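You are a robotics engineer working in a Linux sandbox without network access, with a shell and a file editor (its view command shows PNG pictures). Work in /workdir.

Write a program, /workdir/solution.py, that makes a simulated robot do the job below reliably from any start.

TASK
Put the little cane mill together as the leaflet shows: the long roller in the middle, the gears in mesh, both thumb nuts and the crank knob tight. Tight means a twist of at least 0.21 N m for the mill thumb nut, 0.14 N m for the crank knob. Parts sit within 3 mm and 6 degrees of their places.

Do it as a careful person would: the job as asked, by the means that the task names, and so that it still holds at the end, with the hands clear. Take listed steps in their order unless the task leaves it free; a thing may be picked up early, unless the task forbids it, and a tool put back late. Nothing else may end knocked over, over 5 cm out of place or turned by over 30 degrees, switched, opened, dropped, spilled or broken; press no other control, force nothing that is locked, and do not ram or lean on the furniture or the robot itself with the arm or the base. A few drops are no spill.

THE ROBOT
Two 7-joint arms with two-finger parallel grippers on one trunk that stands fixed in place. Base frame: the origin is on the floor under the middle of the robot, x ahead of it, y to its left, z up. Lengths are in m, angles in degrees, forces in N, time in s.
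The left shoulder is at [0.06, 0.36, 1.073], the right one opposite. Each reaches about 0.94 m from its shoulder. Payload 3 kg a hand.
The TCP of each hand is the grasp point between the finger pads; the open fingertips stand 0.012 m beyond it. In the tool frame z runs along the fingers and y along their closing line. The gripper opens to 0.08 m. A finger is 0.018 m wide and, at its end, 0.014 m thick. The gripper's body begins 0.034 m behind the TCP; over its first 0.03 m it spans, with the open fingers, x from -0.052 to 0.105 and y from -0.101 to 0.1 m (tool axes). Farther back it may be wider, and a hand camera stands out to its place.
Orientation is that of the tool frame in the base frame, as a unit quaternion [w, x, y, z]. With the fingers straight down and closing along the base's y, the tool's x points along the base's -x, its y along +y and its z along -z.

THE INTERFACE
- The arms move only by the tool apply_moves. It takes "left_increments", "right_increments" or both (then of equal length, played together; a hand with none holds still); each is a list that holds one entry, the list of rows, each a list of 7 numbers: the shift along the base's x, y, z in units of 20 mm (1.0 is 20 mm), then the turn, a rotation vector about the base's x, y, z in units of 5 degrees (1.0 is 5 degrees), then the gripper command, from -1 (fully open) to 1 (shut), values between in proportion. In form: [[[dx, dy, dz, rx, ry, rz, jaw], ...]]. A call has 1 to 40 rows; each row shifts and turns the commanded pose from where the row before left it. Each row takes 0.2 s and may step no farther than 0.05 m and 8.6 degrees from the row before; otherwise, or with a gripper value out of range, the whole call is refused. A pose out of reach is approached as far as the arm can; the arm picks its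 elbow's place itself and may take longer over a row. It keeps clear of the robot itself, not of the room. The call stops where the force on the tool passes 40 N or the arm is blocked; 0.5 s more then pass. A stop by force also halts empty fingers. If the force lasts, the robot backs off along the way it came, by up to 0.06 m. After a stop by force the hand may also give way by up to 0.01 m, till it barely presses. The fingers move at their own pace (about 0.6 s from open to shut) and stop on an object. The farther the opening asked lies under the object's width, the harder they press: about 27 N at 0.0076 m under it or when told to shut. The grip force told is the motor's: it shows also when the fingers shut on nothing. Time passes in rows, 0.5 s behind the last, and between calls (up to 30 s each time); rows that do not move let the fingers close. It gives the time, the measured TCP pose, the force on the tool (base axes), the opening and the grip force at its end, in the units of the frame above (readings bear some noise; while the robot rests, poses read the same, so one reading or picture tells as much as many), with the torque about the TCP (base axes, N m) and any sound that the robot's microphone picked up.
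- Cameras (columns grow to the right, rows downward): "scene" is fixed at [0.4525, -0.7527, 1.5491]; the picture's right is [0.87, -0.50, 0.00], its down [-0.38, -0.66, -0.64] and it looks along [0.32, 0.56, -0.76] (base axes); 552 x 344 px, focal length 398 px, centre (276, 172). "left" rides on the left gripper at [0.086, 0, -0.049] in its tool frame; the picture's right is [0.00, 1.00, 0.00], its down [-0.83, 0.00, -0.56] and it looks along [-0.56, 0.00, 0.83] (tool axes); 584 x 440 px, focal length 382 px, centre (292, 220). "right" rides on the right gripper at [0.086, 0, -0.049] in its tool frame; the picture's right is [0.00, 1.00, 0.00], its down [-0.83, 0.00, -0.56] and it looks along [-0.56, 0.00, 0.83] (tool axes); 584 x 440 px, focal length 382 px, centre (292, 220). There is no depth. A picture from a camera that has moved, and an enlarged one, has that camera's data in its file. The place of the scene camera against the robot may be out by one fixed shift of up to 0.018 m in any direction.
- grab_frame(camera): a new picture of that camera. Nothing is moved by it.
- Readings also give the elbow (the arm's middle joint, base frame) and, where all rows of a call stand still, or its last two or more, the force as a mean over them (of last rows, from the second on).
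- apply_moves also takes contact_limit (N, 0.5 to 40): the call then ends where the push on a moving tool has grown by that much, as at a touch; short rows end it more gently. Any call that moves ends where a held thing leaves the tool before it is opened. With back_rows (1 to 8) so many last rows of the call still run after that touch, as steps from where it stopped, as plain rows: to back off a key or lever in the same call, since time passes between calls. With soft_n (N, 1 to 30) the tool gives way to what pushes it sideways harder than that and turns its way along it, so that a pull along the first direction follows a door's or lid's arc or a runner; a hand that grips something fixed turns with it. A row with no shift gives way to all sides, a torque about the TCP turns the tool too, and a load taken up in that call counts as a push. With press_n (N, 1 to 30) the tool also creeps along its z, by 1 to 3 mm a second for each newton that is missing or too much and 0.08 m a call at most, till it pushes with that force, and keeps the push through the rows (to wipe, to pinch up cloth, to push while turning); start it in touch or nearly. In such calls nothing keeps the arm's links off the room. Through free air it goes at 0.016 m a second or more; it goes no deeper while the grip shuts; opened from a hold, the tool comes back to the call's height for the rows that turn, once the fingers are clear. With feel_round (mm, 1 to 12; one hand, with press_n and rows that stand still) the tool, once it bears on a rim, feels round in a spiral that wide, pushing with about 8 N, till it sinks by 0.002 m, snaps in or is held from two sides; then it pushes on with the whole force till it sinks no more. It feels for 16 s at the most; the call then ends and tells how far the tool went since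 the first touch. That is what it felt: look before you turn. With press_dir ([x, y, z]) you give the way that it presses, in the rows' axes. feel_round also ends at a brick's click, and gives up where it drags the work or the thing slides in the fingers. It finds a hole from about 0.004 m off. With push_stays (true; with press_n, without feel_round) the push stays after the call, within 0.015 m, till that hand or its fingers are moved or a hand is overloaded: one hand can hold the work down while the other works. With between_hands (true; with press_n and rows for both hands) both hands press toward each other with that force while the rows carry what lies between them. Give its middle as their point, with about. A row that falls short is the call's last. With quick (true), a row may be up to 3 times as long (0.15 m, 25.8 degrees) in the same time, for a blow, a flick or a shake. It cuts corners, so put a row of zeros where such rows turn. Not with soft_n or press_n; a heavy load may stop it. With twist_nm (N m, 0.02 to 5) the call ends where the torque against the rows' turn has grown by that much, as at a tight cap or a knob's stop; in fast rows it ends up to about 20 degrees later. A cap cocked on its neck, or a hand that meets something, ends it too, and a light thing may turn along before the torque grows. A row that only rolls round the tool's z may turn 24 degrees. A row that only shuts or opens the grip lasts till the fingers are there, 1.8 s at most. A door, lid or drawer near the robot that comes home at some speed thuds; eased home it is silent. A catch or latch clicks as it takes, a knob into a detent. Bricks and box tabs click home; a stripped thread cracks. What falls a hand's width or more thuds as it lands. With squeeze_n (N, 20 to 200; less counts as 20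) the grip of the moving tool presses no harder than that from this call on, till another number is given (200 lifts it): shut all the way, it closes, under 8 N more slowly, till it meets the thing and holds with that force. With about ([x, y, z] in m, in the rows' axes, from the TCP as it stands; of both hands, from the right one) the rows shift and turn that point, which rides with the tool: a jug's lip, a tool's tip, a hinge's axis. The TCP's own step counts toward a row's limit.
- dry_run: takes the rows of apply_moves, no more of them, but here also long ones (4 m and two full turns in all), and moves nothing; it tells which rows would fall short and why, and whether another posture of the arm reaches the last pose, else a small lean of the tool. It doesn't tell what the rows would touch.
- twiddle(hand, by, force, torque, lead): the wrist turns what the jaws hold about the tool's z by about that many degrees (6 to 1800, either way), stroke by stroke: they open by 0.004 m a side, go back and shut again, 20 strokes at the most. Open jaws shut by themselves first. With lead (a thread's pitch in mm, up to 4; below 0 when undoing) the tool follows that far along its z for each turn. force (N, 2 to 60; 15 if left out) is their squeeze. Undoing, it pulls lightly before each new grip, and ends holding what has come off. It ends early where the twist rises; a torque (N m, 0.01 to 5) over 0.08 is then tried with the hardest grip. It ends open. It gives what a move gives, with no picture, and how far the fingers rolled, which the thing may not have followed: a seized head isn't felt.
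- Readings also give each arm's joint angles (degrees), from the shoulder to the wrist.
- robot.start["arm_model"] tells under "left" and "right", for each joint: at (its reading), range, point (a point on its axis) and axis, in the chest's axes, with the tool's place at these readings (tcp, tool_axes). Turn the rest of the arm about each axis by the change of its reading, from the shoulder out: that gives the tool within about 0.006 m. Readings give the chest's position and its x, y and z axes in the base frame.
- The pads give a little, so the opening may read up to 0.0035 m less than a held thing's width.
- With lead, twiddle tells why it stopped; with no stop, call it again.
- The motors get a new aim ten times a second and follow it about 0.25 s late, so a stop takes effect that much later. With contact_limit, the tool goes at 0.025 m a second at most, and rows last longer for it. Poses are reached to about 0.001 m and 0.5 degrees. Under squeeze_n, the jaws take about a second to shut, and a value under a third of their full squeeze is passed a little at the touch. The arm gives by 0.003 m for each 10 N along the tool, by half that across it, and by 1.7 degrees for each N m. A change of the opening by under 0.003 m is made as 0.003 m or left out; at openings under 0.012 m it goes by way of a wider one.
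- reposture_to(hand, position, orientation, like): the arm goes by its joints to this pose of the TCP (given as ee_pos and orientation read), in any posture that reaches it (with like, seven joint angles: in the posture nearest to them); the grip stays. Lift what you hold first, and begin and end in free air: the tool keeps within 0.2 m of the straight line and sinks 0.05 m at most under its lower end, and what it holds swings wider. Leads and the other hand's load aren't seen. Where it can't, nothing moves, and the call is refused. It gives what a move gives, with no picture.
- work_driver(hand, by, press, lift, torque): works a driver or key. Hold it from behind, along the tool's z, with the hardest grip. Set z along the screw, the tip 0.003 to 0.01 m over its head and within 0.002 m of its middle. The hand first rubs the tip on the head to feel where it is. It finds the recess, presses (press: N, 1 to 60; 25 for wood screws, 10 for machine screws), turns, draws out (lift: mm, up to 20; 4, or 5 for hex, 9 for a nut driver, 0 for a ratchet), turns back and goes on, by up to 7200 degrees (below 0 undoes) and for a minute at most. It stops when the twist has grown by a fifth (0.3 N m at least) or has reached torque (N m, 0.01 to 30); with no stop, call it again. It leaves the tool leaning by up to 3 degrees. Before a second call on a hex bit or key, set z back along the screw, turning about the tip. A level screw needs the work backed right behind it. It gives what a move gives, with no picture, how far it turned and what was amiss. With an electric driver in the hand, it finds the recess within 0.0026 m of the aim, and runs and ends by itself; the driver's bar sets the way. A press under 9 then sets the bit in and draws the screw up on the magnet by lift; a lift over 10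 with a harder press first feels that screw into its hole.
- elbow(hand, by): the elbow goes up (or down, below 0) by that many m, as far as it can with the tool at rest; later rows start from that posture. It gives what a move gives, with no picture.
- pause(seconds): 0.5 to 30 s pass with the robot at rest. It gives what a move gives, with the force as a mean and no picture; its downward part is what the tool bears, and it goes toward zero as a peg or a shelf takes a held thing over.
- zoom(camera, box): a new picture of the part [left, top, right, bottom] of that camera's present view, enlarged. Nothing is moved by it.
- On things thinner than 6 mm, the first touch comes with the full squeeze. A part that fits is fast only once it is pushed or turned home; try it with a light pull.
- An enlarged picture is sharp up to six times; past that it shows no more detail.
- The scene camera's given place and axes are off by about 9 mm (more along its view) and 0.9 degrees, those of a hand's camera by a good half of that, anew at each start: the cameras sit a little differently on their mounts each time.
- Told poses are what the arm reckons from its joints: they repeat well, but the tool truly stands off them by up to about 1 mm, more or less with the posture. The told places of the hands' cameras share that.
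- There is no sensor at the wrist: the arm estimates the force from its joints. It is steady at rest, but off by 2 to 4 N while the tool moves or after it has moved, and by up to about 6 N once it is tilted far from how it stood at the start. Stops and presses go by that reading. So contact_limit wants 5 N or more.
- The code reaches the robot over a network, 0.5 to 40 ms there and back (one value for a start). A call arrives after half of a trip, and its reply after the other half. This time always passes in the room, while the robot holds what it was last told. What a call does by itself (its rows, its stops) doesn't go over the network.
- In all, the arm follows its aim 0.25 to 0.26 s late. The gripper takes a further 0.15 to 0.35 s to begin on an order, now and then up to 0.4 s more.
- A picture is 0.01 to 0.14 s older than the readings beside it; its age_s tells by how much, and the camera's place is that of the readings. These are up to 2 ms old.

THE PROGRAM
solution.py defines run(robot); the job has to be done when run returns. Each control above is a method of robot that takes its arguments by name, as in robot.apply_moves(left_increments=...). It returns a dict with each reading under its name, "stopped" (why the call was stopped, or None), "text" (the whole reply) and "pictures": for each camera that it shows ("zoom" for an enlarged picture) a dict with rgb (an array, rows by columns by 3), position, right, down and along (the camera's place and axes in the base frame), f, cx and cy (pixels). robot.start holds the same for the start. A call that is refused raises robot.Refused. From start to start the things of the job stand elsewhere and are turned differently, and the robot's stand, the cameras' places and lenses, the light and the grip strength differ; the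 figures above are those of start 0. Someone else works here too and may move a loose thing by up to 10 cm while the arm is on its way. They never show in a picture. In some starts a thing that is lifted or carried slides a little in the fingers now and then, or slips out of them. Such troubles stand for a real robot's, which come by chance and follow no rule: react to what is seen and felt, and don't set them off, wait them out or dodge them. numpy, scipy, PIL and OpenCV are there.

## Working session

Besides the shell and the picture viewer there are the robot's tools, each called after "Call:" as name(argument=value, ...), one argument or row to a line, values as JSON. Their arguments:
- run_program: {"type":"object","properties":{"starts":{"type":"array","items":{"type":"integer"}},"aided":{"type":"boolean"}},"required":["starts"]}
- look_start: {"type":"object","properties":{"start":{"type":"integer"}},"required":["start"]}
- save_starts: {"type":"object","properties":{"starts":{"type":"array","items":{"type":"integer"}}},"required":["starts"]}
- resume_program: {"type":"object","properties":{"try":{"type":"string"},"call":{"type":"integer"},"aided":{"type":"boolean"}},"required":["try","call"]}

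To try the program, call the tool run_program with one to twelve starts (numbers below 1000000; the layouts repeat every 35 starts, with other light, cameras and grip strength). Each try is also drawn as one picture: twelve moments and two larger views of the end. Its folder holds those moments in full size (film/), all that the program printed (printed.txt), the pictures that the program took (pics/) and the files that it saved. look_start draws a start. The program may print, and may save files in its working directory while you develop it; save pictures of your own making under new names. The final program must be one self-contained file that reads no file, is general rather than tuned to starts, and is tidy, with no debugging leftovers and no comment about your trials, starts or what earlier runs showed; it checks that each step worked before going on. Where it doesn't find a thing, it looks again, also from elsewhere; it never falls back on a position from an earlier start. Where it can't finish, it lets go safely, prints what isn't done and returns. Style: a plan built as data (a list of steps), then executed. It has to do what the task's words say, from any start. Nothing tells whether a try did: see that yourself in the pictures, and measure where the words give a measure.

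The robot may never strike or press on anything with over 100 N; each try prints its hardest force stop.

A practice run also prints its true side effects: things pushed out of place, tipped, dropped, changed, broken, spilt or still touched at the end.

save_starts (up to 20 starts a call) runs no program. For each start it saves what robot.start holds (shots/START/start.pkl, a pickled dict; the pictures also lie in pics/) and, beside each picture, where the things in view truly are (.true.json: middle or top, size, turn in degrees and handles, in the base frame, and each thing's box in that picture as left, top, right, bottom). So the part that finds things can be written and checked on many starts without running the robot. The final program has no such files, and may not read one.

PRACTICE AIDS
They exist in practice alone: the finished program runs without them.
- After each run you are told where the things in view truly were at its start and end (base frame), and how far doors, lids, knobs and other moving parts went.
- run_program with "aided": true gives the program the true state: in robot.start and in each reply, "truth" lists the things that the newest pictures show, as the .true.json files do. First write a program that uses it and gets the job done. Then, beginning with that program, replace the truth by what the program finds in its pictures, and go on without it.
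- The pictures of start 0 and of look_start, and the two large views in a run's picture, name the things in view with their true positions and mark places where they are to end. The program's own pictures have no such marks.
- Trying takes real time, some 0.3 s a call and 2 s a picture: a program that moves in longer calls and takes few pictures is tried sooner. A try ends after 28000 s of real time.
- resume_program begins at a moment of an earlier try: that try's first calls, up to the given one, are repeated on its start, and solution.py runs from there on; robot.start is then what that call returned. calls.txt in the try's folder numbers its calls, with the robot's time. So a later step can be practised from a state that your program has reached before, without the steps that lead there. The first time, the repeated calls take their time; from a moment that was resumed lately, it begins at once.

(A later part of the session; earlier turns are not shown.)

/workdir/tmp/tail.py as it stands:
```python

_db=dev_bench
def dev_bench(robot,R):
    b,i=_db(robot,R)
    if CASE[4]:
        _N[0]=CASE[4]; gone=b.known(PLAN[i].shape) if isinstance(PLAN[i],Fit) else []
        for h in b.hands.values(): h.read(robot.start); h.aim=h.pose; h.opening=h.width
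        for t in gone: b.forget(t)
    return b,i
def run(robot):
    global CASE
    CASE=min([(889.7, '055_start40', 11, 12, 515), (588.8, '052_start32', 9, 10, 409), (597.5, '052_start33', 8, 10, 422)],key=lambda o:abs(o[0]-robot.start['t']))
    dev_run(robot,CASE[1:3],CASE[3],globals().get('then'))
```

```bash
cd /workdir && cat go.sh mk.sh && wc -l src/*.py && cat extra.py | head
```

```text
# sh go.sh [run step] [until] : build dev solution; prints the call to resume from
if [ -n "$2" ]; then R="('$1',$2)"; python3 -c "
import pickle,glob;f=glob.glob('/workdir/runs/$1*')[0];print(f,'call',pickle.load(open(f+'/s%02d.pkl'%$2,'rb'))['n'])"; else R=None; fi
touch extra.py; (cat extra.py; echo "def run(robot): dev_run(robot,$R,${3:-99},globals().get('then'))") > tmp/tail.py
sh mk.sh z_dev.py tmp/tail.py && python3 -c "import ast;ast.parse(open('solution.py').read())"
cat $(ls src/[a-y]*_*.py | LC_ALL=C sort) "$@" > solution.py
    86 src/a_head.py
   179 src/b_shapes.py
   378 src/c_vision.py
   269 src/d_hand.py
   253 src/e_bench.py
   132 src/f_tow.py
   141 src/g_handling.py
   310 src/gz_strays.py
   384 src/h_steps.py
   110 src/p_plan.py
  2242 total
```

```bash
cd /workdir && sh go.sh && wc -l solution.py && cat ov.sh && python3 -m pyflakes solution.py 2>&1 | head
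```

```text
2376 solution.py
# overview of a run's logs
for d in runs/$1_*; do echo "== ${d#*start}"; grep -E "TROUBLE|FAILED|END|found|DROP |short of|set down|Error" $d/log.txt | sed -E 's/fit the //; s/ mm, [0-9]+ mm up//; s/ real [0-9]+//; s/ from \[[^]]*\] to (\[[^]]*\]).*/ \1/; s/slipped out of the fingers/slipped/; s/\.[0-9]\b//g' | cut -c1-${3:-120} | awk '{$2="";print}' | head -${2:-24} | tr '\n' ';'; echo; done
python3.13: No module named pyflakes
```

Call:
run_program(
  starts=[37,39,43,44,45,46,47,48,49,50,51,52],
)

```text
start 37: the program ran to its end; ended at 2298 s after 1266 calls; force stops 1, the hardest at 40 N; side effects: none; picture: runs/059_start37/film.png
truly, at the start (base frame, m): cane mill base middle [0.799, -0.103, 0.799], turned -172.0 degrees; mill bush middle [0.778, 0.279, 0.743], turned -91.0 degrees; mill bush middle [0.718, 0.279, 0.743], turned -91.0 degrees; short mill roller middle [0.858, 0.278, 0.797], turned -91.0 degrees; mill gear middle [0.648, 0.28, 0.741], turned -91.0 degrees; mill bush middle [0.775, 0.164, 0.743], turned 145.0 degrees; mill bush middle [0.722, 0.168, 0.743], turned -36.0 degrees; long mill roller middle [0.856, 0.108, 0.81], turned -91.0 degrees; mill gear middle [0.647, 0.195, 0.741], turned -91.0 degrees; mill bush middle [0.791, 0.115, 0.743], turned -101.0 degrees; mill bush middle [0.716, 0.109, 0.743], turned -91.0 degrees; short mill roller middle [0.857, 0.193, 0.797], turned -91.0 degrees; mill gear middle [0.646, 0.11, 0.741], turned -91.0 degrees; mill spacer middle [0.89, -0.395, 0.78], turned -73.0 degrees; mill spacer middle [0.907, -0.452, 0.78], turned -73.0 degrees; mill top plate middle [0.755, -0.389, 0.747], turned -73.0 degrees
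truly, at the end (base frame, m): cane mill base middle [0.682, -0.04, 0.799], turned 165.0 degrees; mill bush middle [0.639, -0.036, 0.849], turned -112.0 degrees; mill bush middle [0.679, -0.048, 0.849], turned -128.0 degrees; short mill roller middle [0.72, -0.06, 0.813], turned -172.0 degrees; mill gear middle [0.639, -0.036, 0.865], turned -168.0 degrees; long mill roller middle [0.679, -0.049, 0.827], turned -154.0 degrees; mill gear middle [0.72, -0.06, 0.865], turned -167.0 degrees; short mill roller middle [0.639, -0.036, 0.813], turned -173.0 degrees; mill gear middle [0.679, -0.048, 0.865], turned -63.0 degrees; mill spacer middle [0.776, -0.074, 0.794], turned -59.0 degrees; mill spacer middle [0.584, -0.022, 0.794], turned -42.0 degrees; mill top plate middle [0.68, -0.048, 0.845], turned -15.0 degrees; mill crank middle [0.66, -0.017, 0.904], turned 120.0 degrees; mill thumb nut middle [0.776, -0.074, 0.857], turned -88.0 degrees; mill thumb nut middle [0.583, -0.022, 0.857], turned -76.0 degrees; crank knob middle [0.679, -0.048, 0.895], turned 178.0 degrees

start 39: the program ran to its end; ended at 2215 s after 1213 calls; force stops 0; side effects: none; picture: runs/059_start39/film.png
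truly, at the start (base frame, m): cane mill base middle [0.8, -0.034, 0.799], turned 152.0 degrees; mill bush middle [0.769, 0.336, 0.743], turned -88.0 degrees; mill bush middle [0.709, 0.334, 0.743], turned -88.0 degrees; short mill roller middle [0.849, 0.339, 0.797], turned -88.0 degrees; mill gear middle [0.639, 0.332, 0.741], turned -88.0 degrees; mill bush middle [0.768, 0.23, 0.743], turned 49.0 degrees; mill bush middle [0.718, 0.287, 0.743], turned -178.0 degrees; long mill roller middle [0.855, 0.169, 0.81], turned -88.0 degrees; mill gear middle [0.642, 0.247, 0.741], turned -88.0 degrees; mill bush middle [0.775, 0.166, 0.743], turned -88.0 degrees; mill bush middle [0.715, 0.164, 0.743], turned -88.0 degrees; short mill roller middle [0.852, 0.254, 0.797], turned -88.0 degrees; mill gear middle [0.645, 0.162, 0.741], turned -88.0 degrees; mill spacer middle [0.859, -0.362, 0.78], turned -92.0 degrees; mill spacer middle [0.856, -0.422, 0.78], turned -92.0 degrees; mill top plate middle [0.734, -0.312, 0.747], turned -92.0 degrees
truly, at the end (base frame, m): cane mill base middle [0.676, -0.04, 0.799], turned 175.0 degrees; mill bush middle [0.676, -0.048, 0.849], turned -146.0 degrees; short mill roller middle [0.718, -0.053, 0.813], turned 109.0 degrees; mill gear middle [0.634, -0.044, 0.865], turned -179.0 degrees; mill bush middle [0.633, -0.044, 0.849], turned -166.0 degrees; long mill roller middle [0.676, -0.048, 0.827], turned -61.0 degrees; mill gear middle [0.718, -0.053, 0.865], turned 114.0 degrees; short mill roller middle [0.634, -0.044, 0.814], turned 87.0 degrees; mill gear middle [0.675, -0.047, 0.865], turned 31.0 degrees; mill spacer middle [0.775, -0.057, 0.794], turned -70.0 degrees; mill spacer middle [0.575, -0.04, 0.794], turned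 -68.0 degrees; mill top plate middle [0.675, -0.048, 0.845], turned 175.0 degrees; mill crank middle [0.655, -0.017, 0.904], turned 124.0 degrees; mill thumb nut middle [0.775, -0.057, 0.857], turned -111.0 degrees; mill thumb nut middle [0.575, -0.04, 0.857], turned -98.0 degrees; crank knob middle [0.675, -0.047, 0.895], turned -124.0 degrees

start 43: the program ran to its end; ended at 2287 s after 1236 calls; force stops 0; side effects: none; picture: runs/059_start43/film.png
truly, at the start (base frame, m): cane mill base middle [0.784, -0.095, 0.799], turned -90.0 degrees; mill bush middle [0.777, 0.281, 0.743], turned -88.0 degrees; mill bush middle [0.717, 0.279, 0.743], turned -88.0 degrees; short mill roller middle [0.857, 0.283, 0.797], turned -88.0 degrees; mill gear middle [0.647, 0.276, 0.741], turned -88.0 degrees; mill bush middle [0.808, 0.199, 0.743], turned -109.0 degrees; mill bush middle [0.771, 0.241, 0.743], turned 2.0 degrees; long mill roller middle [0.862, 0.113, 0.81], turned -88.0 degrees; mill gear middle [0.65, 0.191, 0.741], turned -88.0 degrees; mill bush middle [0.783, 0.111, 0.743], turned -88.0 degrees; mill bush middle [0.723, 0.109, 0.743], turned -88.0 degrees; short mill roller middle [0.86, 0.198, 0.797], turned -88.0 degrees; mill gear middle [0.653, 0.106, 0.741], turned -88.0 degrees; mill spacer middle [0.867, -0.415, 0.78], turned -90.0 degrees; mill spacer middle [0.867, -0.475, 0.78], turned -90.0 degrees; mill top plate middle [0.74, -0.37, 0.747], turned -90.0 degrees
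truly, at the end (base frame, m): cane mill base middle [0.677, -0.085, 0.799], turned -144.0 degrees; mill bush middle [0.717, -0.068, 0.849], turned -95.0 degrees; short mill roller middle [0.648, -0.116, 0.813], turned 146.0 degrees; mill gear middle [0.717, -0.069, 0.865], turned -33.0 degrees; long mill roller middle [0.682, -0.092, 0.827], turned -66.0 degrees; mill gear middle [0.682, -0.092, 0.865], turned 25.0 degrees; short mill roller middle [0.717, -0.069, 0.814], turned 142.0 degrees; mill gear middle [0.648, -0.116, 0.865], turned -120.0 degrees; mill spacer middle [0.763, -0.034, 0.794], turned 4.0 degrees; mill spacer middle [0.602, -0.151, 0.794], turned -57.0 degrees; mill top plate middle [0.683, -0.092, 0.845], turned 36.0 degrees; mill crank middle [0.664, -0.06, 0.904], turned 119.0 degrees; mill thumb nut middle [0.763, -0.033, 0.857], turned -101.0 degrees; mill thumb nut middle [0.602, -0.151, 0.857], turned -101.0 degrees; crank knob middle [0.682, -0.092, 0.895], turned -157.0 degrees; mill gear tray middle [0.755, -0.37, 0.743], turned -90.0 degrees

start 44: the program ran to its end; ended at 2202 s after 1127 calls; force stops 0; side effects: none; picture: runs/059_start44/film.png
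truly, at the start (base frame, m): cane mill base middle [0.764, -0.065, 0.799], turned -170.0 degrees; mill bush middle [0.753, 0.288, 0.743], turned -80.0 degrees; mill bush middle [0.694, 0.277, 0.743], turned -80.0 degrees; short mill roller middle [0.832, 0.301, 0.797], turned -80.0 degrees; mill gear middle [0.625, 0.265, 0.741], turned -80.0 degrees; mill bush middle [0.753, 0.236, 0.743], turned 54.0 degrees; mill bush middle [0.792, 0.179, 0.743], turned -34.0 degrees; long mill roller middle [0.861, 0.134, 0.81], turned -80.0 degrees; mill gear middle [0.64, 0.182, 0.741], turned -80.0 degrees; mill bush middle [0.798, 0.122, 0.743], turned -83.0 degrees; mill bush middle [0.723, 0.11, 0.743], turned -80.0 degrees; short mill roller middle [0.847, 0.217, 0.797], turned -80.0 degrees; mill gear middle [0.654, 0.098, 0.741], turned -80.0 degrees; mill spacer middle [0.857, -0.446, 0.78], turned -94.0 degrees; mill spacer middle [0.853, -0.506, 0.78], turned -94.0 degrees; mill top plate middle [0.734, -0.392, 0.747], turned -94.0 degrees
truly, at the end (base frame, m): cane mill base middle [0.676, -0.054, 0.799], turned 168.0 degrees; mill bush middle [0.674, -0.062, 0.849], turned -97.0 degrees; short mill roller middle [0.716, -0.072, 0.813], turned 107.0 degrees; mill gear middle [0.716, -0.072, 0.865], turned 112.0 degrees; mill bush middle [0.633, -0.052, 0.849], turned 101.0 degrees; long mill roller middle [0.674, -0.062, 0.827], turned -67.0 degrees; mill gear middle [0.633, -0.052, 0.865], turned -156.0 degrees; short mill roller middle [0.633, -0.052, 0.814], turned 109.0 degrees; mill gear middle [0.674, -0.061, 0.865], turned 22.0 degrees; mill spacer middle [0.771, -0.084, 0.794], turned -72.0 degrees; mill spacer middle [0.576, -0.041, 0.794],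 turned -56.0 degrees; mill top plate middle [0.674, -0.062, 0.845], turned 168.0 degrees; mill crank middle [0.657, -0.029, 0.904], turned 118.0 degrees; mill thumb nut middle [0.576, -0.041, 0.857], turned -100.0 degrees; mill thumb nut middle [0.772, -0.084, 0.857], turned -115.0 degrees; crank knob middle [0.674, -0.061, 0.895], turned -102.0 degrees

start 45: the program ran to its end; ended at 2074 s after 1125 calls; force stops 0; side effects: none; picture: runs/059_start45/film.png
truly, at the start (base frame, m): cane mill base middle [0.805, -0.091, 0.799], turned 11.0 degrees; mill bush middle [0.78, 0.235, 0.743], turned -90.0 degrees; mill bush middle [0.72, 0.235, 0.743], turned -90.0 degrees; short mill roller middle [0.86, 0.235, 0.797], turned -90.0 degrees; mill gear middle [0.65, 0.235, 0.741], turned -90.0 degrees; mill bush middle [0.795, 0.119, 0.743], turned -90.0 degrees; mill bush middle [0.727, 0.109, 0.743], turned 151.0 degrees; long mill roller middle [0.86, 0.065, 0.81], turned -90.0 degrees; mill gear middle [0.65, 0.15, 0.741], turned -90.0 degrees; mill bush middle [0.792, 0.065, 0.743], turned 105.0 degrees; mill bush middle [0.72, 0.065, 0.743], turned -90.0 degrees; short mill roller middle [0.86, 0.15, 0.797], turned -90.0 degrees; mill gear middle [0.65, 0.065, 0.741], turned -90.0 degrees; mill spacer middle [0.877, -0.469, 0.78], turned -85.0 degrees; mill spacer middle [0.882, -0.529, 0.78], turned -85.0 degrees; mill top plate middle [0.747, -0.435, 0.747], turned -85.0 degrees
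truly, at the end (base frame, m): cane mill base middle [0.672, -0.083, 0.799], turned 2.0 degrees; short mill roller middle [0.629, -0.074, 0.813], turned -164.0 degrees; mill gear middle [0.629, -0.074, 0.865], turned -159.0 degrees; mill bush middle [0.629, -0.075, 0.849], turned -97.0 degrees; long mill roller middle [0.671, -0.075, 0.827], turned -158.0 degrees; mill gear middle [0.671, -0.075, 0.865], turned -68.0 degrees; mill bush middle [0.715, -0.074, 0.849], turned -38.0 degrees; short mill roller middle [0.715, -0.074, 0.813], turned -163.0 degrees; mill gear middle [0.715, -0.074, 0.865], turned -68.0 degrees; mill spacer middle [0.772, -0.071, 0.794], turned -43.0 degrees; mill top plate middle [0.672, -0.074, 0.845], turned 2.0 degrees; mill crank middle [0.655, -0.042, 0.904], turned 117.0 degrees; mill thumb nut middle [0.772, -0.071, 0.857], turned -90.0 degrees; crank knob middle [0.671, -0.075, 0.895], turned 145.0 degrees; mill gear tray middle [0.762, -0.433, 0.743], turned -85.0 degrees

start 46: the program ran to its end; ended at 2294 s after 1278 calls; force stops 0; side effects: none; picture: runs/059_start46/film.png
truly, at the start (base frame, m): cane mill base middle [0.777, -0.022, 0.799], turned 26.0 degrees; mill bush middle [0.763, 0.34, 0.743], turned -87.0 degrees; mill bush middle [0.703, 0.337, 0.743], turned -87.0 degrees; short mill roller middle [0.843, 0.345, 0.797], turned -87.0 degrees; mill gear middle [0.633, 0.333, 0.741], turned -87.0 degrees; mill bush middle [0.762, 0.218, 0.743], turned -106.0 degrees; mill bush middle [0.795, 0.265, 0.743], turned -3.0 degrees; long mill roller middle [0.852, 0.175, 0.81], turned -87.0 degrees; mill gear middle [0.638, 0.248, 0.741], turned -87.0 degrees; mill bush middle [0.773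, 0.17, 0.743], turned -87.0 degrees; mill bush middle [0.713, 0.167, 0.743], turned -87.0 degrees; short mill roller middle [0.848, 0.26, 0.797], turned -87.0 degrees; mill gear middle [0.643, 0.163, 0.741], turned -87.0 degrees; mill spacer middle [0.873, -0.373, 0.78], turned -94.0 degrees; mill spacer middle [0.868, -0.433, 0.78], turned -94.0 degrees; mill top plate middle [0.749, -0.318, 0.747], turned -94.0 degrees
truly, at the end (base frame, m): cane mill base middle [0.677, -0.036, 0.799], turned -16.0 degrees; short mill roller middle [0.72, -0.04, 0.813], turned 96.0 degrees; mill gear middle [0.72, -0.04, 0.865], turned 101.0 degrees; mill bush middle [0.679, -0.027, 0.849], turned -126.0 degrees; long mill roller middle [0.679, -0.027, 0.827], turned -67.0 degrees; mill gear middle [0.678, -0.026, 0.865], turned 23.0 degrees; mill bush middle [0.639, -0.015, 0.849], turned -55.0 degrees; short mill roller middle [0.639, -0.015, 0.814], turned 102.0 degrees; mill gear middle [0.639, -0.015, 0.865], turned 107.0 degrees; mill spacer middle [0.776, -0.056, 0.794], turned -86.0 degrees; mill spacer middle [0.583, 0.0, 0.794], turned -73.0 degrees; mill top plate middle [0.679, -0.027, 0.845], turned -16.0 degrees; mill crank middle [0.662, 0.006, 0.904], turned 118.0 degrees; mill thumb nut middle [0.775, -0.056, 0.857], turned -114.0 degrees; mill thumb nut middle [0.583, 0.0, 0.857], turned -97.0 degrees; crank knob middle [0.679, -0.026, 0.895], turned -125.0 degrees

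start 47: the program ran to its end; ended at 2122 s after 1061 calls; force stops 0; side effects: none; picture: runs/059_start47/film.png
truly, at the start (base frame, m): cane mill base middle [0.771, 0.011, 0.799], turned -91.0 degrees; mill bush middle [0.77, 0.391, 0.743], turned -86.0 degrees; mill bush middle [0.711, 0.387, 0.743], turned -86.0 degrees; short mill roller middle [0.85, 0.396, 0.797], turned -86.0 degrees; mill gear middle [0.641, 0.382, 0.741], turned -86.0 degrees; mill bush middle [0.792, 0.337, 0.743], turned 104.0 degrees; mill bush middle [0.716, 0.302, 0.743], turned -86.0 degrees; long mill roller middle [0.861, 0.226, 0.81], turned -86.0 degrees; mill gear middle [0.646, 0.298, 0.741], turned -86.0 degrees; mill bush middle [0.781, 0.221, 0.743], turned -86.0 degrees; mill bush middle [0.721, 0.217, 0.743], turned -86.0 degrees; short mill roller middle [0.856, 0.311, 0.797], turned -86.0 degrees; mill gear middle [0.652, 0.213, 0.741], turned -86.0 degrees; mill spacer middle [0.848, -0.353, 0.78], turned -98.0 degrees; mill spacer middle [0.84, -0.412, 0.78], turned -98.0 degrees; mill top plate middle [0.728, -0.29, 0.747], turned -98.0 degrees
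truly, at the end (base frame, m): cane mill base middle [0.713, 0.018, 0.799], turned -61.0 degrees; mill bush middle [0.721, 0.023, 0.849], turned -141.0 degrees; short mill roller middle [0.74, -0.016, 0.813], turned 161.0 degrees; mill gear middle [0.721, 0.023, 0.865], turned -67.0 degrees; long mill roller middle [0.721, 0.023, 0.827], turned 23.0 degrees; mill gear middle [0.74, -0.016, 0.865], turned 166.0 degrees; mill bush middle [0.701, 0.06, 0.849], turned -56.0 degrees; short mill roller middle [0.702, 0.059, 0.814], turned 161.0 degrees; mill gear middle [0.702, 0.06, 0.865], turned 166.0 degrees; mill spacer middle [0.673, 0.11, 0.794], turned -106.0 degrees; mill top plate middle [0.721, 0.022, 0.845], turned 118.0 degrees; mill crank middle [0.704, 0.056, 0.904], turned 117.0 degrees; mill thumb nut middle [0.769, -0.065, 0.857], turned -123.0 degrees; mill thumb nut middle [0.673, 0.11, 0.857], turned -102.0 degrees; crank knob middle [0.721, 0.023, 0.895], turned 175.0 degrees; mill gear tray middle [0.743, -0.292, 0.743], turned -98.0 degrees

start 48: the program ran to its end; ended at 1982 s after 1037 calls; force stops 0; side effects: none; picture: runs/059_start48/film.png
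truly, at the start (base frame, m): cane mill base middle [0.782, 0.017, 0.799], turned -86.0 degrees; mill bush middle [0.78, 0.385, 0.743], turned -90.0 degrees; mill bush middle [0.72, 0.385, 0.743], turned -90.0 degrees; short mill roller middle [0.86, 0.385, 0.797], turned -90.0 degrees; mill gear middle [0.65, 0.385, 0.741], turned -90.0 degrees; mill bush middle [0.78, 0.3, 0.743], turned -90.0 degrees; mill bush middle [0.758, 0.342, 0.743], turned 180.0 degrees; long mill roller middle [0.86, 0.215, 0.81], turned -90.0 degrees; mill gear middle [0.65, 0.3, 0.741], turned -90.0 degrees; mill bush middle [0.78, 0.215, 0.743], turned -90.0 degrees; mill bush middle [0.72, 0.215, 0.743], turned -90.0 degrees; short mill roller middle [0.86, 0.3, 0.797], turned -90.0 degrees; mill gear middle [0.65, 0.215, 0.741], turned -90.0 degrees; mill spacer middle [0.878, -0.312, 0.78], turned -86.0 degrees; mill spacer middle [0.882, -0.372, 0.78], turned -86.0 degrees; mill top plate middle [0.748, -0.276, 0.747], turned -86.0 degrees
truly, at the end (base frame, m): cane mill base middle [0.692, 0.016, 0.799], turned -40.0 degrees; mill bush middle [0.666, 0.051, 0.849], turned -110.0 degrees; short mill roller middle [0.73, -0.005, 0.813], turned 166.0 degrees; mill gear middle [0.697, 0.024, 0.865], turned -63.0 degrees; mill bush middle [0.698, 0.023, 0.849], turned 114.0 degrees; long mill roller middle [0.698, 0.023, 0.827], turned -153.0 degrees; mill gear middle [0.73, -0.005, 0.865], turned 171.0 degrees; short mill roller middle [0.666, 0.051, 0.814], turned 169.0 degrees; mill gear middle [0.666, 0.051, 0.865], turned 173.0 degrees; mill spacer middle [0.773, -0.042, 0.794], turned -94.0 degrees; mill spacer middle [0.621, 0.087, 0.794], turned -57.0 degrees; mill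 top plate middle [0.698, 0.023, 0.845], turned -40.0 degrees; mill crank middle [0.678, 0.055, 0.904], turned 122.0 degrees; mill thumb nut middle [0.773, -0.042, 0.857], turned -119.0 degrees; mill thumb nut middle [0.621, 0.088, 0.857], turned -105.0 degrees; crank knob middle [0.697, 0.024, 0.895], turned 179.0 degrees

start 49: the program ran to its end; ended at 2145 s after 1106 calls; force stops 0; side effects: none; picture: runs/059_start49/film.png
truly, at the start (base frame, m): cane mill base middle [0.828, -0.125, 0.799], turned 171.0 degrees; mill bush middle [0.797, 0.285, 0.743], turned -97.0 degrees; mill bush middle [0.737, 0.292, 0.743], turned -97.0 degrees; short mill roller middle [0.877, 0.276, 0.797], turned -97.0 degrees; mill gear middle [0.668, 0.3, 0.741], turned -97.0 degrees; mill bush middle [0.765, 0.229, 0.743], turned -141.0 degrees; mill bush middle [0.712, 0.169, 0.743], turned -128.0 degrees; long mill roller middle [0.857, 0.107, 0.81], turned -97.0 degrees; mill gear middle [0.658, 0.215, 0.741], turned -97.0 degrees; mill bush middle [0.765, 0.13, 0.743], turned -142.0 degrees; mill bush middle [0.718, 0.123, 0.743], turned -97.0 degrees; short mill roller middle [0.867, 0.191, 0.797], turned -97.0 degrees; mill gear middle [0.648, 0.131, 0.741], turned -97.0 degrees; mill spacer middle [0.868, -0.424, 0.78], turned -91.0 degrees; mill spacer middle [0.867, -0.484, 0.78], turned -91.0 degrees; mill top plate middle [0.742, -0.377, 0.747], turned -91.0 degrees
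truly, at the end (base frame, m): cane mill base middle [0.679, -0.044, 0.799], turned 139.0 degrees; short mill roller middle [0.705, -0.079, 0.813], turned 78.0 degrees; mill gear middle [0.705, -0.079, 0.865], turned 83.0 degrees; mill bush middle [0.674, -0.05, 0.849], turned 179.0 degrees; long mill roller middle [0.674, -0.05, 0.827], turned -69.0 degrees; mill gear middle [0.674, -0.049, 0.865], turned 22.0 degrees; mill bush middle [0.642, -0.022, 0.849], turned -79.0 degrees; short mill roller middle [0.643, -0.022, 0.813], turned 83.0 degrees; mill gear middle [0.643, -0.022, 0.865], turned 88.0 degrees; mill spacer middle [0.75, -0.116, 0.794], turned -95.0 degrees; mill spacer middle [0.598, 0.015, 0.794], turned -49.0 degrees; mill top plate middle [0.674, -0.051, 0.845], turned -41.0 degrees; mill crank middle [0.658, -0.016, 0.904], turned 116.0 degrees; mill thumb nut middle [0.598, 0.015, 0.857], turned -90.0 degrees; mill thumb nut middle [0.75, -0.116, 0.857], turned -102.0 degrees; crank knob middle [0.674, -0.049, 0.895], turned -96.0 degrees

start 50: the program ran to its end; ended at 2334 s after 1208 calls; force stops 0; side effects: none; picture: runs/059_start50/film.png
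truly, at the start (base frame, m): cane mill base middle [0.755, -0.129, 0.799], turned 176.0 degrees; mill bush middle [0.779, 0.255, 0.743], turned -91.0 degrees; mill bush middle [0.719, 0.256, 0.743], turned -91.0 degrees; short mill roller middle [0.859, 0.255, 0.797], turned -91.0 degrees; mill gear middle [0.649, 0.256, 0.741], turned -91.0 degrees; mill bush middle [0.79, 0.196, 0.743], turned -16.0 degrees; mill bush middle [0.806, 0.136, 0.743], turned 122.0 degrees; long mill roller middle [0.858, 0.085, 0.81], turned -91.0 degrees; mill gear middle [0.648, 0.171, 0.741], turned -91.0 degrees; mill bush middle [0.798, 0.087, 0.743], turned 66.0 degrees; mill bush middle [0.718, 0.086, 0.743], turned -91.0 degrees; short mill roller middle [0.858, 0.17, 0.797], turned -91.0 degrees; mill gear middle [0.648, 0.086, 0.741], turned -91.0 degrees; mill spacer middle [0.857, -0.475, 0.78], turned -92.0 degrees; mill spacer middle [0.855, -0.535, 0.78], turned -92.0 degrees; mill top plate middle [0.732, -0.425, 0.747], turned -92.0 degrees
truly, at the end (base frame, m): cane mill base middle [0.673, -0.054, 0.799], turned 179.0 degrees; short mill roller middle [0.714, -0.065, 0.813], turned 97.0 degrees; mill gear middle [0.714, -0.065, 0.865], turned 102.0 degrees; mill bush middle [0.672, -0.063, 0.849], turned 92.0 degrees; long mill roller middle [0.673, -0.063, 0.827], turned -66.0 degrees; mill gear middle [0.672, -0.063, 0.865], turned 26.0 degrees; mill bush middle [0.63, -0.061, 0.849], turned 106.0 degrees; short mill roller middle [0.63, -0.06, 0.813], turned 95.0 degrees; mill gear middle [0.63, -0.06, 0.865], turned -170.0 degrees; mill spacer middle [0.772, -0.065, 0.794], turned -61.0 degrees; mill spacer middle [0.573, -0.06, 0.794], turned -58.0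 degrees; mill top plate middle [0.673, -0.063, 0.845], turned -1.0 degrees; mill crank middle [0.655, -0.031, 0.904], turned 119.0 degrees; mill thumb nut middle [0.773, -0.065, 0.857], turned -95.0 degrees; mill thumb nut middle [0.573, -0.06, 0.857], turned -95.0 degrees; crank knob middle [0.672, -0.062, 0.895], turned -123.0 degrees

start 51: the program ran to its end; ended at 2195 s after 1201 calls; force stops 0; side effects: none; picture: runs/059_start51/film.png
truly, at the start (base frame, m): cane mill base middle [0.742, -0.001, 0.799], turned -176.0 degrees; mill bush middle [0.785, 0.386, 0.743], turned -93.0 degrees; mill bush middle [0.725, 0.389, 0.743], turned -93.0 degrees; short mill roller middle [0.865, 0.382, 0.797], turned -93.0 degrees; mill gear middle [0.655, 0.392, 0.741], turned -93.0 degrees; mill bush middle [0.781, 0.301, 0.743], turned -93.0 degrees; mill bush middle [0.726, 0.278, 0.743], turned 107.0 degrees; long mill roller middle [0.857, 0.212, 0.81], turned -93.0 degrees; mill gear middle [0.651, 0.307, 0.741], turned -93.0 degrees; mill bush middle [0.765, 0.213, 0.743], turned 46.0 degrees; mill bush middle [0.717, 0.219, 0.743], turned -93.0 degrees; short mill roller middle [0.861, 0.297, 0.797], turned -93.0 degrees; mill gear middle [0.647, 0.222, 0.741], turned -93.0 degrees; mill spacer middle [0.879, -0.309, 0.78], turned -76.0 degrees; mill spacer middle [0.893, -0.367, 0.78], turned -76.0 degrees; mill top plate middle [0.745, -0.295, 0.747], turned -76.0 degrees
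truly, at the end (base frame, m): cane mill base middle [0.675, -0.045, 0.799], turned -179.0 degrees; mill bush middle [0.633, -0.053, 0.849], turned -117.0 degrees; short mill roller middle [0.718, -0.054, 0.813], turned 104.0 degrees; mill gear middle [0.633, -0.053, 0.865], turned 110.0 degrees; long mill roller middle [0.675, -0.054, 0.827], turned -68.0 degrees; mill gear middle [0.718, -0.054, 0.865], turned -160.0 degrees; mill bush middle [0.718, -0.053, 0.849], turned 83.0 degrees; short mill roller middle [0.634, -0.053, 0.814], turned 105.0 degrees; mill gear middle [0.675, -0.054, 0.865], turned 23.0 degrees; mill spacer middle [0.575, -0.055, 0.794], turned -54.0 degrees; mill spacer middle [0.775, -0.052, 0.794], turned -42.0 degrees; mill top plate middle [0.676, -0.053, 0.845], turned 1.0 degrees; mill crank middle [0.658, -0.02, 0.904], turned 117.0 degrees; mill thumb nut middle [0.575, -0.055, 0.857], turned -93.0 degrees; mill thumb nut middle [0.775, -0.051, 0.857], turned -96.0 degrees; crank knob middle [0.675, -0.053, 0.895], turned -126.0 degrees

start 52: the program ran to its end; ended at 2219 s after 1163 calls; force stops 0; side effects: none; picture: runs/059_start52/film.png
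truly, at the start (base frame, m): cane mill base middle [0.772, -0.135, 0.799], turned -10.0 degrees; mill bush middle [0.802, 0.226, 0.743], turned -105.0 degrees; mill bush middle [0.744, 0.242, 0.743], turned -105.0 degrees; short mill roller middle [0.879, 0.205, 0.797], turned -105.0 degrees; mill gear middle [0.676, 0.26, 0.741], turned -105.0 degrees; mill bush middle [0.781, 0.117, 0.743], turned 9.0 degrees; mill bush middle [0.722, 0.159, 0.743], turned -105.0 degrees; long mill roller middle [0.835, 0.041, 0.81], turned -105.0 degrees; mill gear middle [0.654, 0.178, 0.741], turned -105.0 degrees; mill bush middle [0.758, 0.062, 0.743], turned -105.0 degrees; mill bush middle [0.7, 0.077, 0.743], turned -105.0 degrees; short mill roller middle [0.857, 0.123, 0.797], turned -105.0 degrees; mill gear middle [0.632, 0.096, 0.741], turned -105.0 degrees; mill spacer middle [0.862, -0.486, 0.78], turned -90.0 degrees; mill spacer middle [0.862, -0.546, 0.78], turned -90.0 degrees; mill top plate middle [0.735, -0.44, 0.747], turned -90.0 degrees
truly, at the end (base frame, m): cane mill base middle [0.672, -0.071, 0.799], turned -6.0 degrees; short mill roller middle [0.632, -0.058, 0.813], turned 93.0 degrees; mill gear middle [0.632, -0.058, 0.865], turned 97.0 degrees; mill bush middle [0.673, -0.063, 0.849], turned 1.0 degrees; long mill roller middle [0.674, -0.063, 0.827], turned -68.0 degrees; mill gear middle [0.674, -0.063, 0.865], turned 22.0 degrees; mill bush middle [0.631, -0.058, 0.849], turned -93.0 degrees; short mill roller middle [0.716, -0.068, 0.813], turned 120.0 degrees; mill gear middle [0.716, -0.068, 0.865], turned 125.0 degrees; mill spacer middle [0.773, -0.073, 0.794], turned -60.0 degrees; mill spacer middle [0.573, -0.053, 0.794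], turned -52.0 degrees; mill top plate middle [0.674, -0.063, 0.845], turned -6.0 degrees; mill crank middle [0.657, -0.03, 0.904], turned 117.0 degrees; mill thumb nut middle [0.773, -0.073, 0.857], turned -102.0 degrees; mill thumb nut middle [0.574, -0.053, 0.857], turned -88.0 degrees; crank knob middle [0.674, -0.062, 0.895], turned -125.0 degrees
```

```bash
cd /workdir && sh ov.sh 059 && cat tl.sh && for s in 37 39 43 44 45 46 47 48 49 50 51 52; do echo "-- $s: $(tail -3 runs/059_start$s/printed.txt | cut -c1-200 | tr '\n' '|')"; done
```

```text
== 37
195  found crank [859 -327 743 y170 l70];1039  set down right [673 -450 733 y90 l0];1056  found crank [674 -451 734 y91 l5];1258  END;
== 39
166  found crank [817 -303 734 y-100 l5];1205  END;
== 43
349  TROUBLE spacer at +100: the spacer slipped;383  found spacer [865 -415 733 y-5 l0];413  TROUBLE spacer at +100: the spacer is not seen in its seat;448  found spacer [762 -34 747 y34 l0];963  TROUBLE gear at +42: the gear slipped;983  found gear [642 301 732 y-0 l0];1228  END;
== 44
145  found crank [809 -321 739 y-102 l9];827  TROUBLE gear at +0: the gear is no longer where it was;848  found gear [727 210 734 y38 l0];1119  END;
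== 45
902  TROUBLE crank at +0: the crank slipped;921  found crank [806 -331 739 y-87 l6];1117  END;
== 46
175  found crank [800 -228 743 y-78 l60];938  TROUBLE crank at +0: the crank is no longer where it was;956  found crank [795 -231 751 y-79 l89];968  set down right [640 -246 734 y30 l0];970  short of [699 -200 790 y120 t66] strain 0.00 from [700 -202 869 y120 t66] at [701 -201 843 y115 t63] [ 37.;970  TROUBLE crank at +0: the right hand did not get where it was sent;973  set down right [650 -267 745 y-30 l89];995  found crank [651 -267 745 y-29 l89];1008  set down right [675 -265 745 y-60 l90];1023  found crank [675 -266 745 y-60 l89];1035  set down right [647 -344 734 y60 l0];1054  found crank [646 -345 734 y59 l5];1270  END;
== 47
1053  END;
== 48
1030  END;
== 49
1098  END;
== 50
469  TROUBLE bush at +0: the bush is no longer where it was;491  found bush [812 194 733 y-7 l0];1200  END;
== 51
143  TROUBLE bush at -42: the bush is no longer where it was;165  found bush [815 233 732 y8 l0];176  set down left [762 213 733 y30 l0];194  found bush [762 214 732 y-3 l0];1194  END;
== 52
203  TROUBLE bush at +0: the bush is no longer where it was;228  found bush [752 251 734 y5 l0];1155  END;
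# compact view of tightening steps
awk '/STEP (17|19|25) /{f=1;printf "\n%s: ",$4;next} /STEP/{f=0} f' runs/$1/log.txt | python3 -c "
import sys,re
for l in sys.stdin.read().split('\n'):
    m=re.match(r'(\d\d): ',l)
    if m: print('\n'+m.group(0),end='')
    if 'fit locate' in l: print('z'+l.split('[')[-1].split()[2],end=' ')
    elif '! twiddle' in l: print('W%.0f%s'%(float(re.search(r\"'by': ([-\d.]+)\",l).group(1)),'!' if 'twist' in l.split('}')[1][:76] else ''),re.findall(r'rolled[^\d]*(\d+)',l)[:1],end=' ')
    elif 'stroke' in l: print(re.search(r'T (\S+)',l).group(1).replace('0.','.'),end=' ')
    elif 'turned crank' in l: print('c'+l.split(' y')[1].split()[0],end=' ')
    elif 'TROUBLE' in l: print('XXX',end=' ')
"; echo
-- 37: 
-- 39: 
-- 43: 
-- 44: 
-- 45: 
-- 46: 
-- 47: 
-- 48: 
-- 49: 
-- 50: 
-- 51: 
-- 52: 
```

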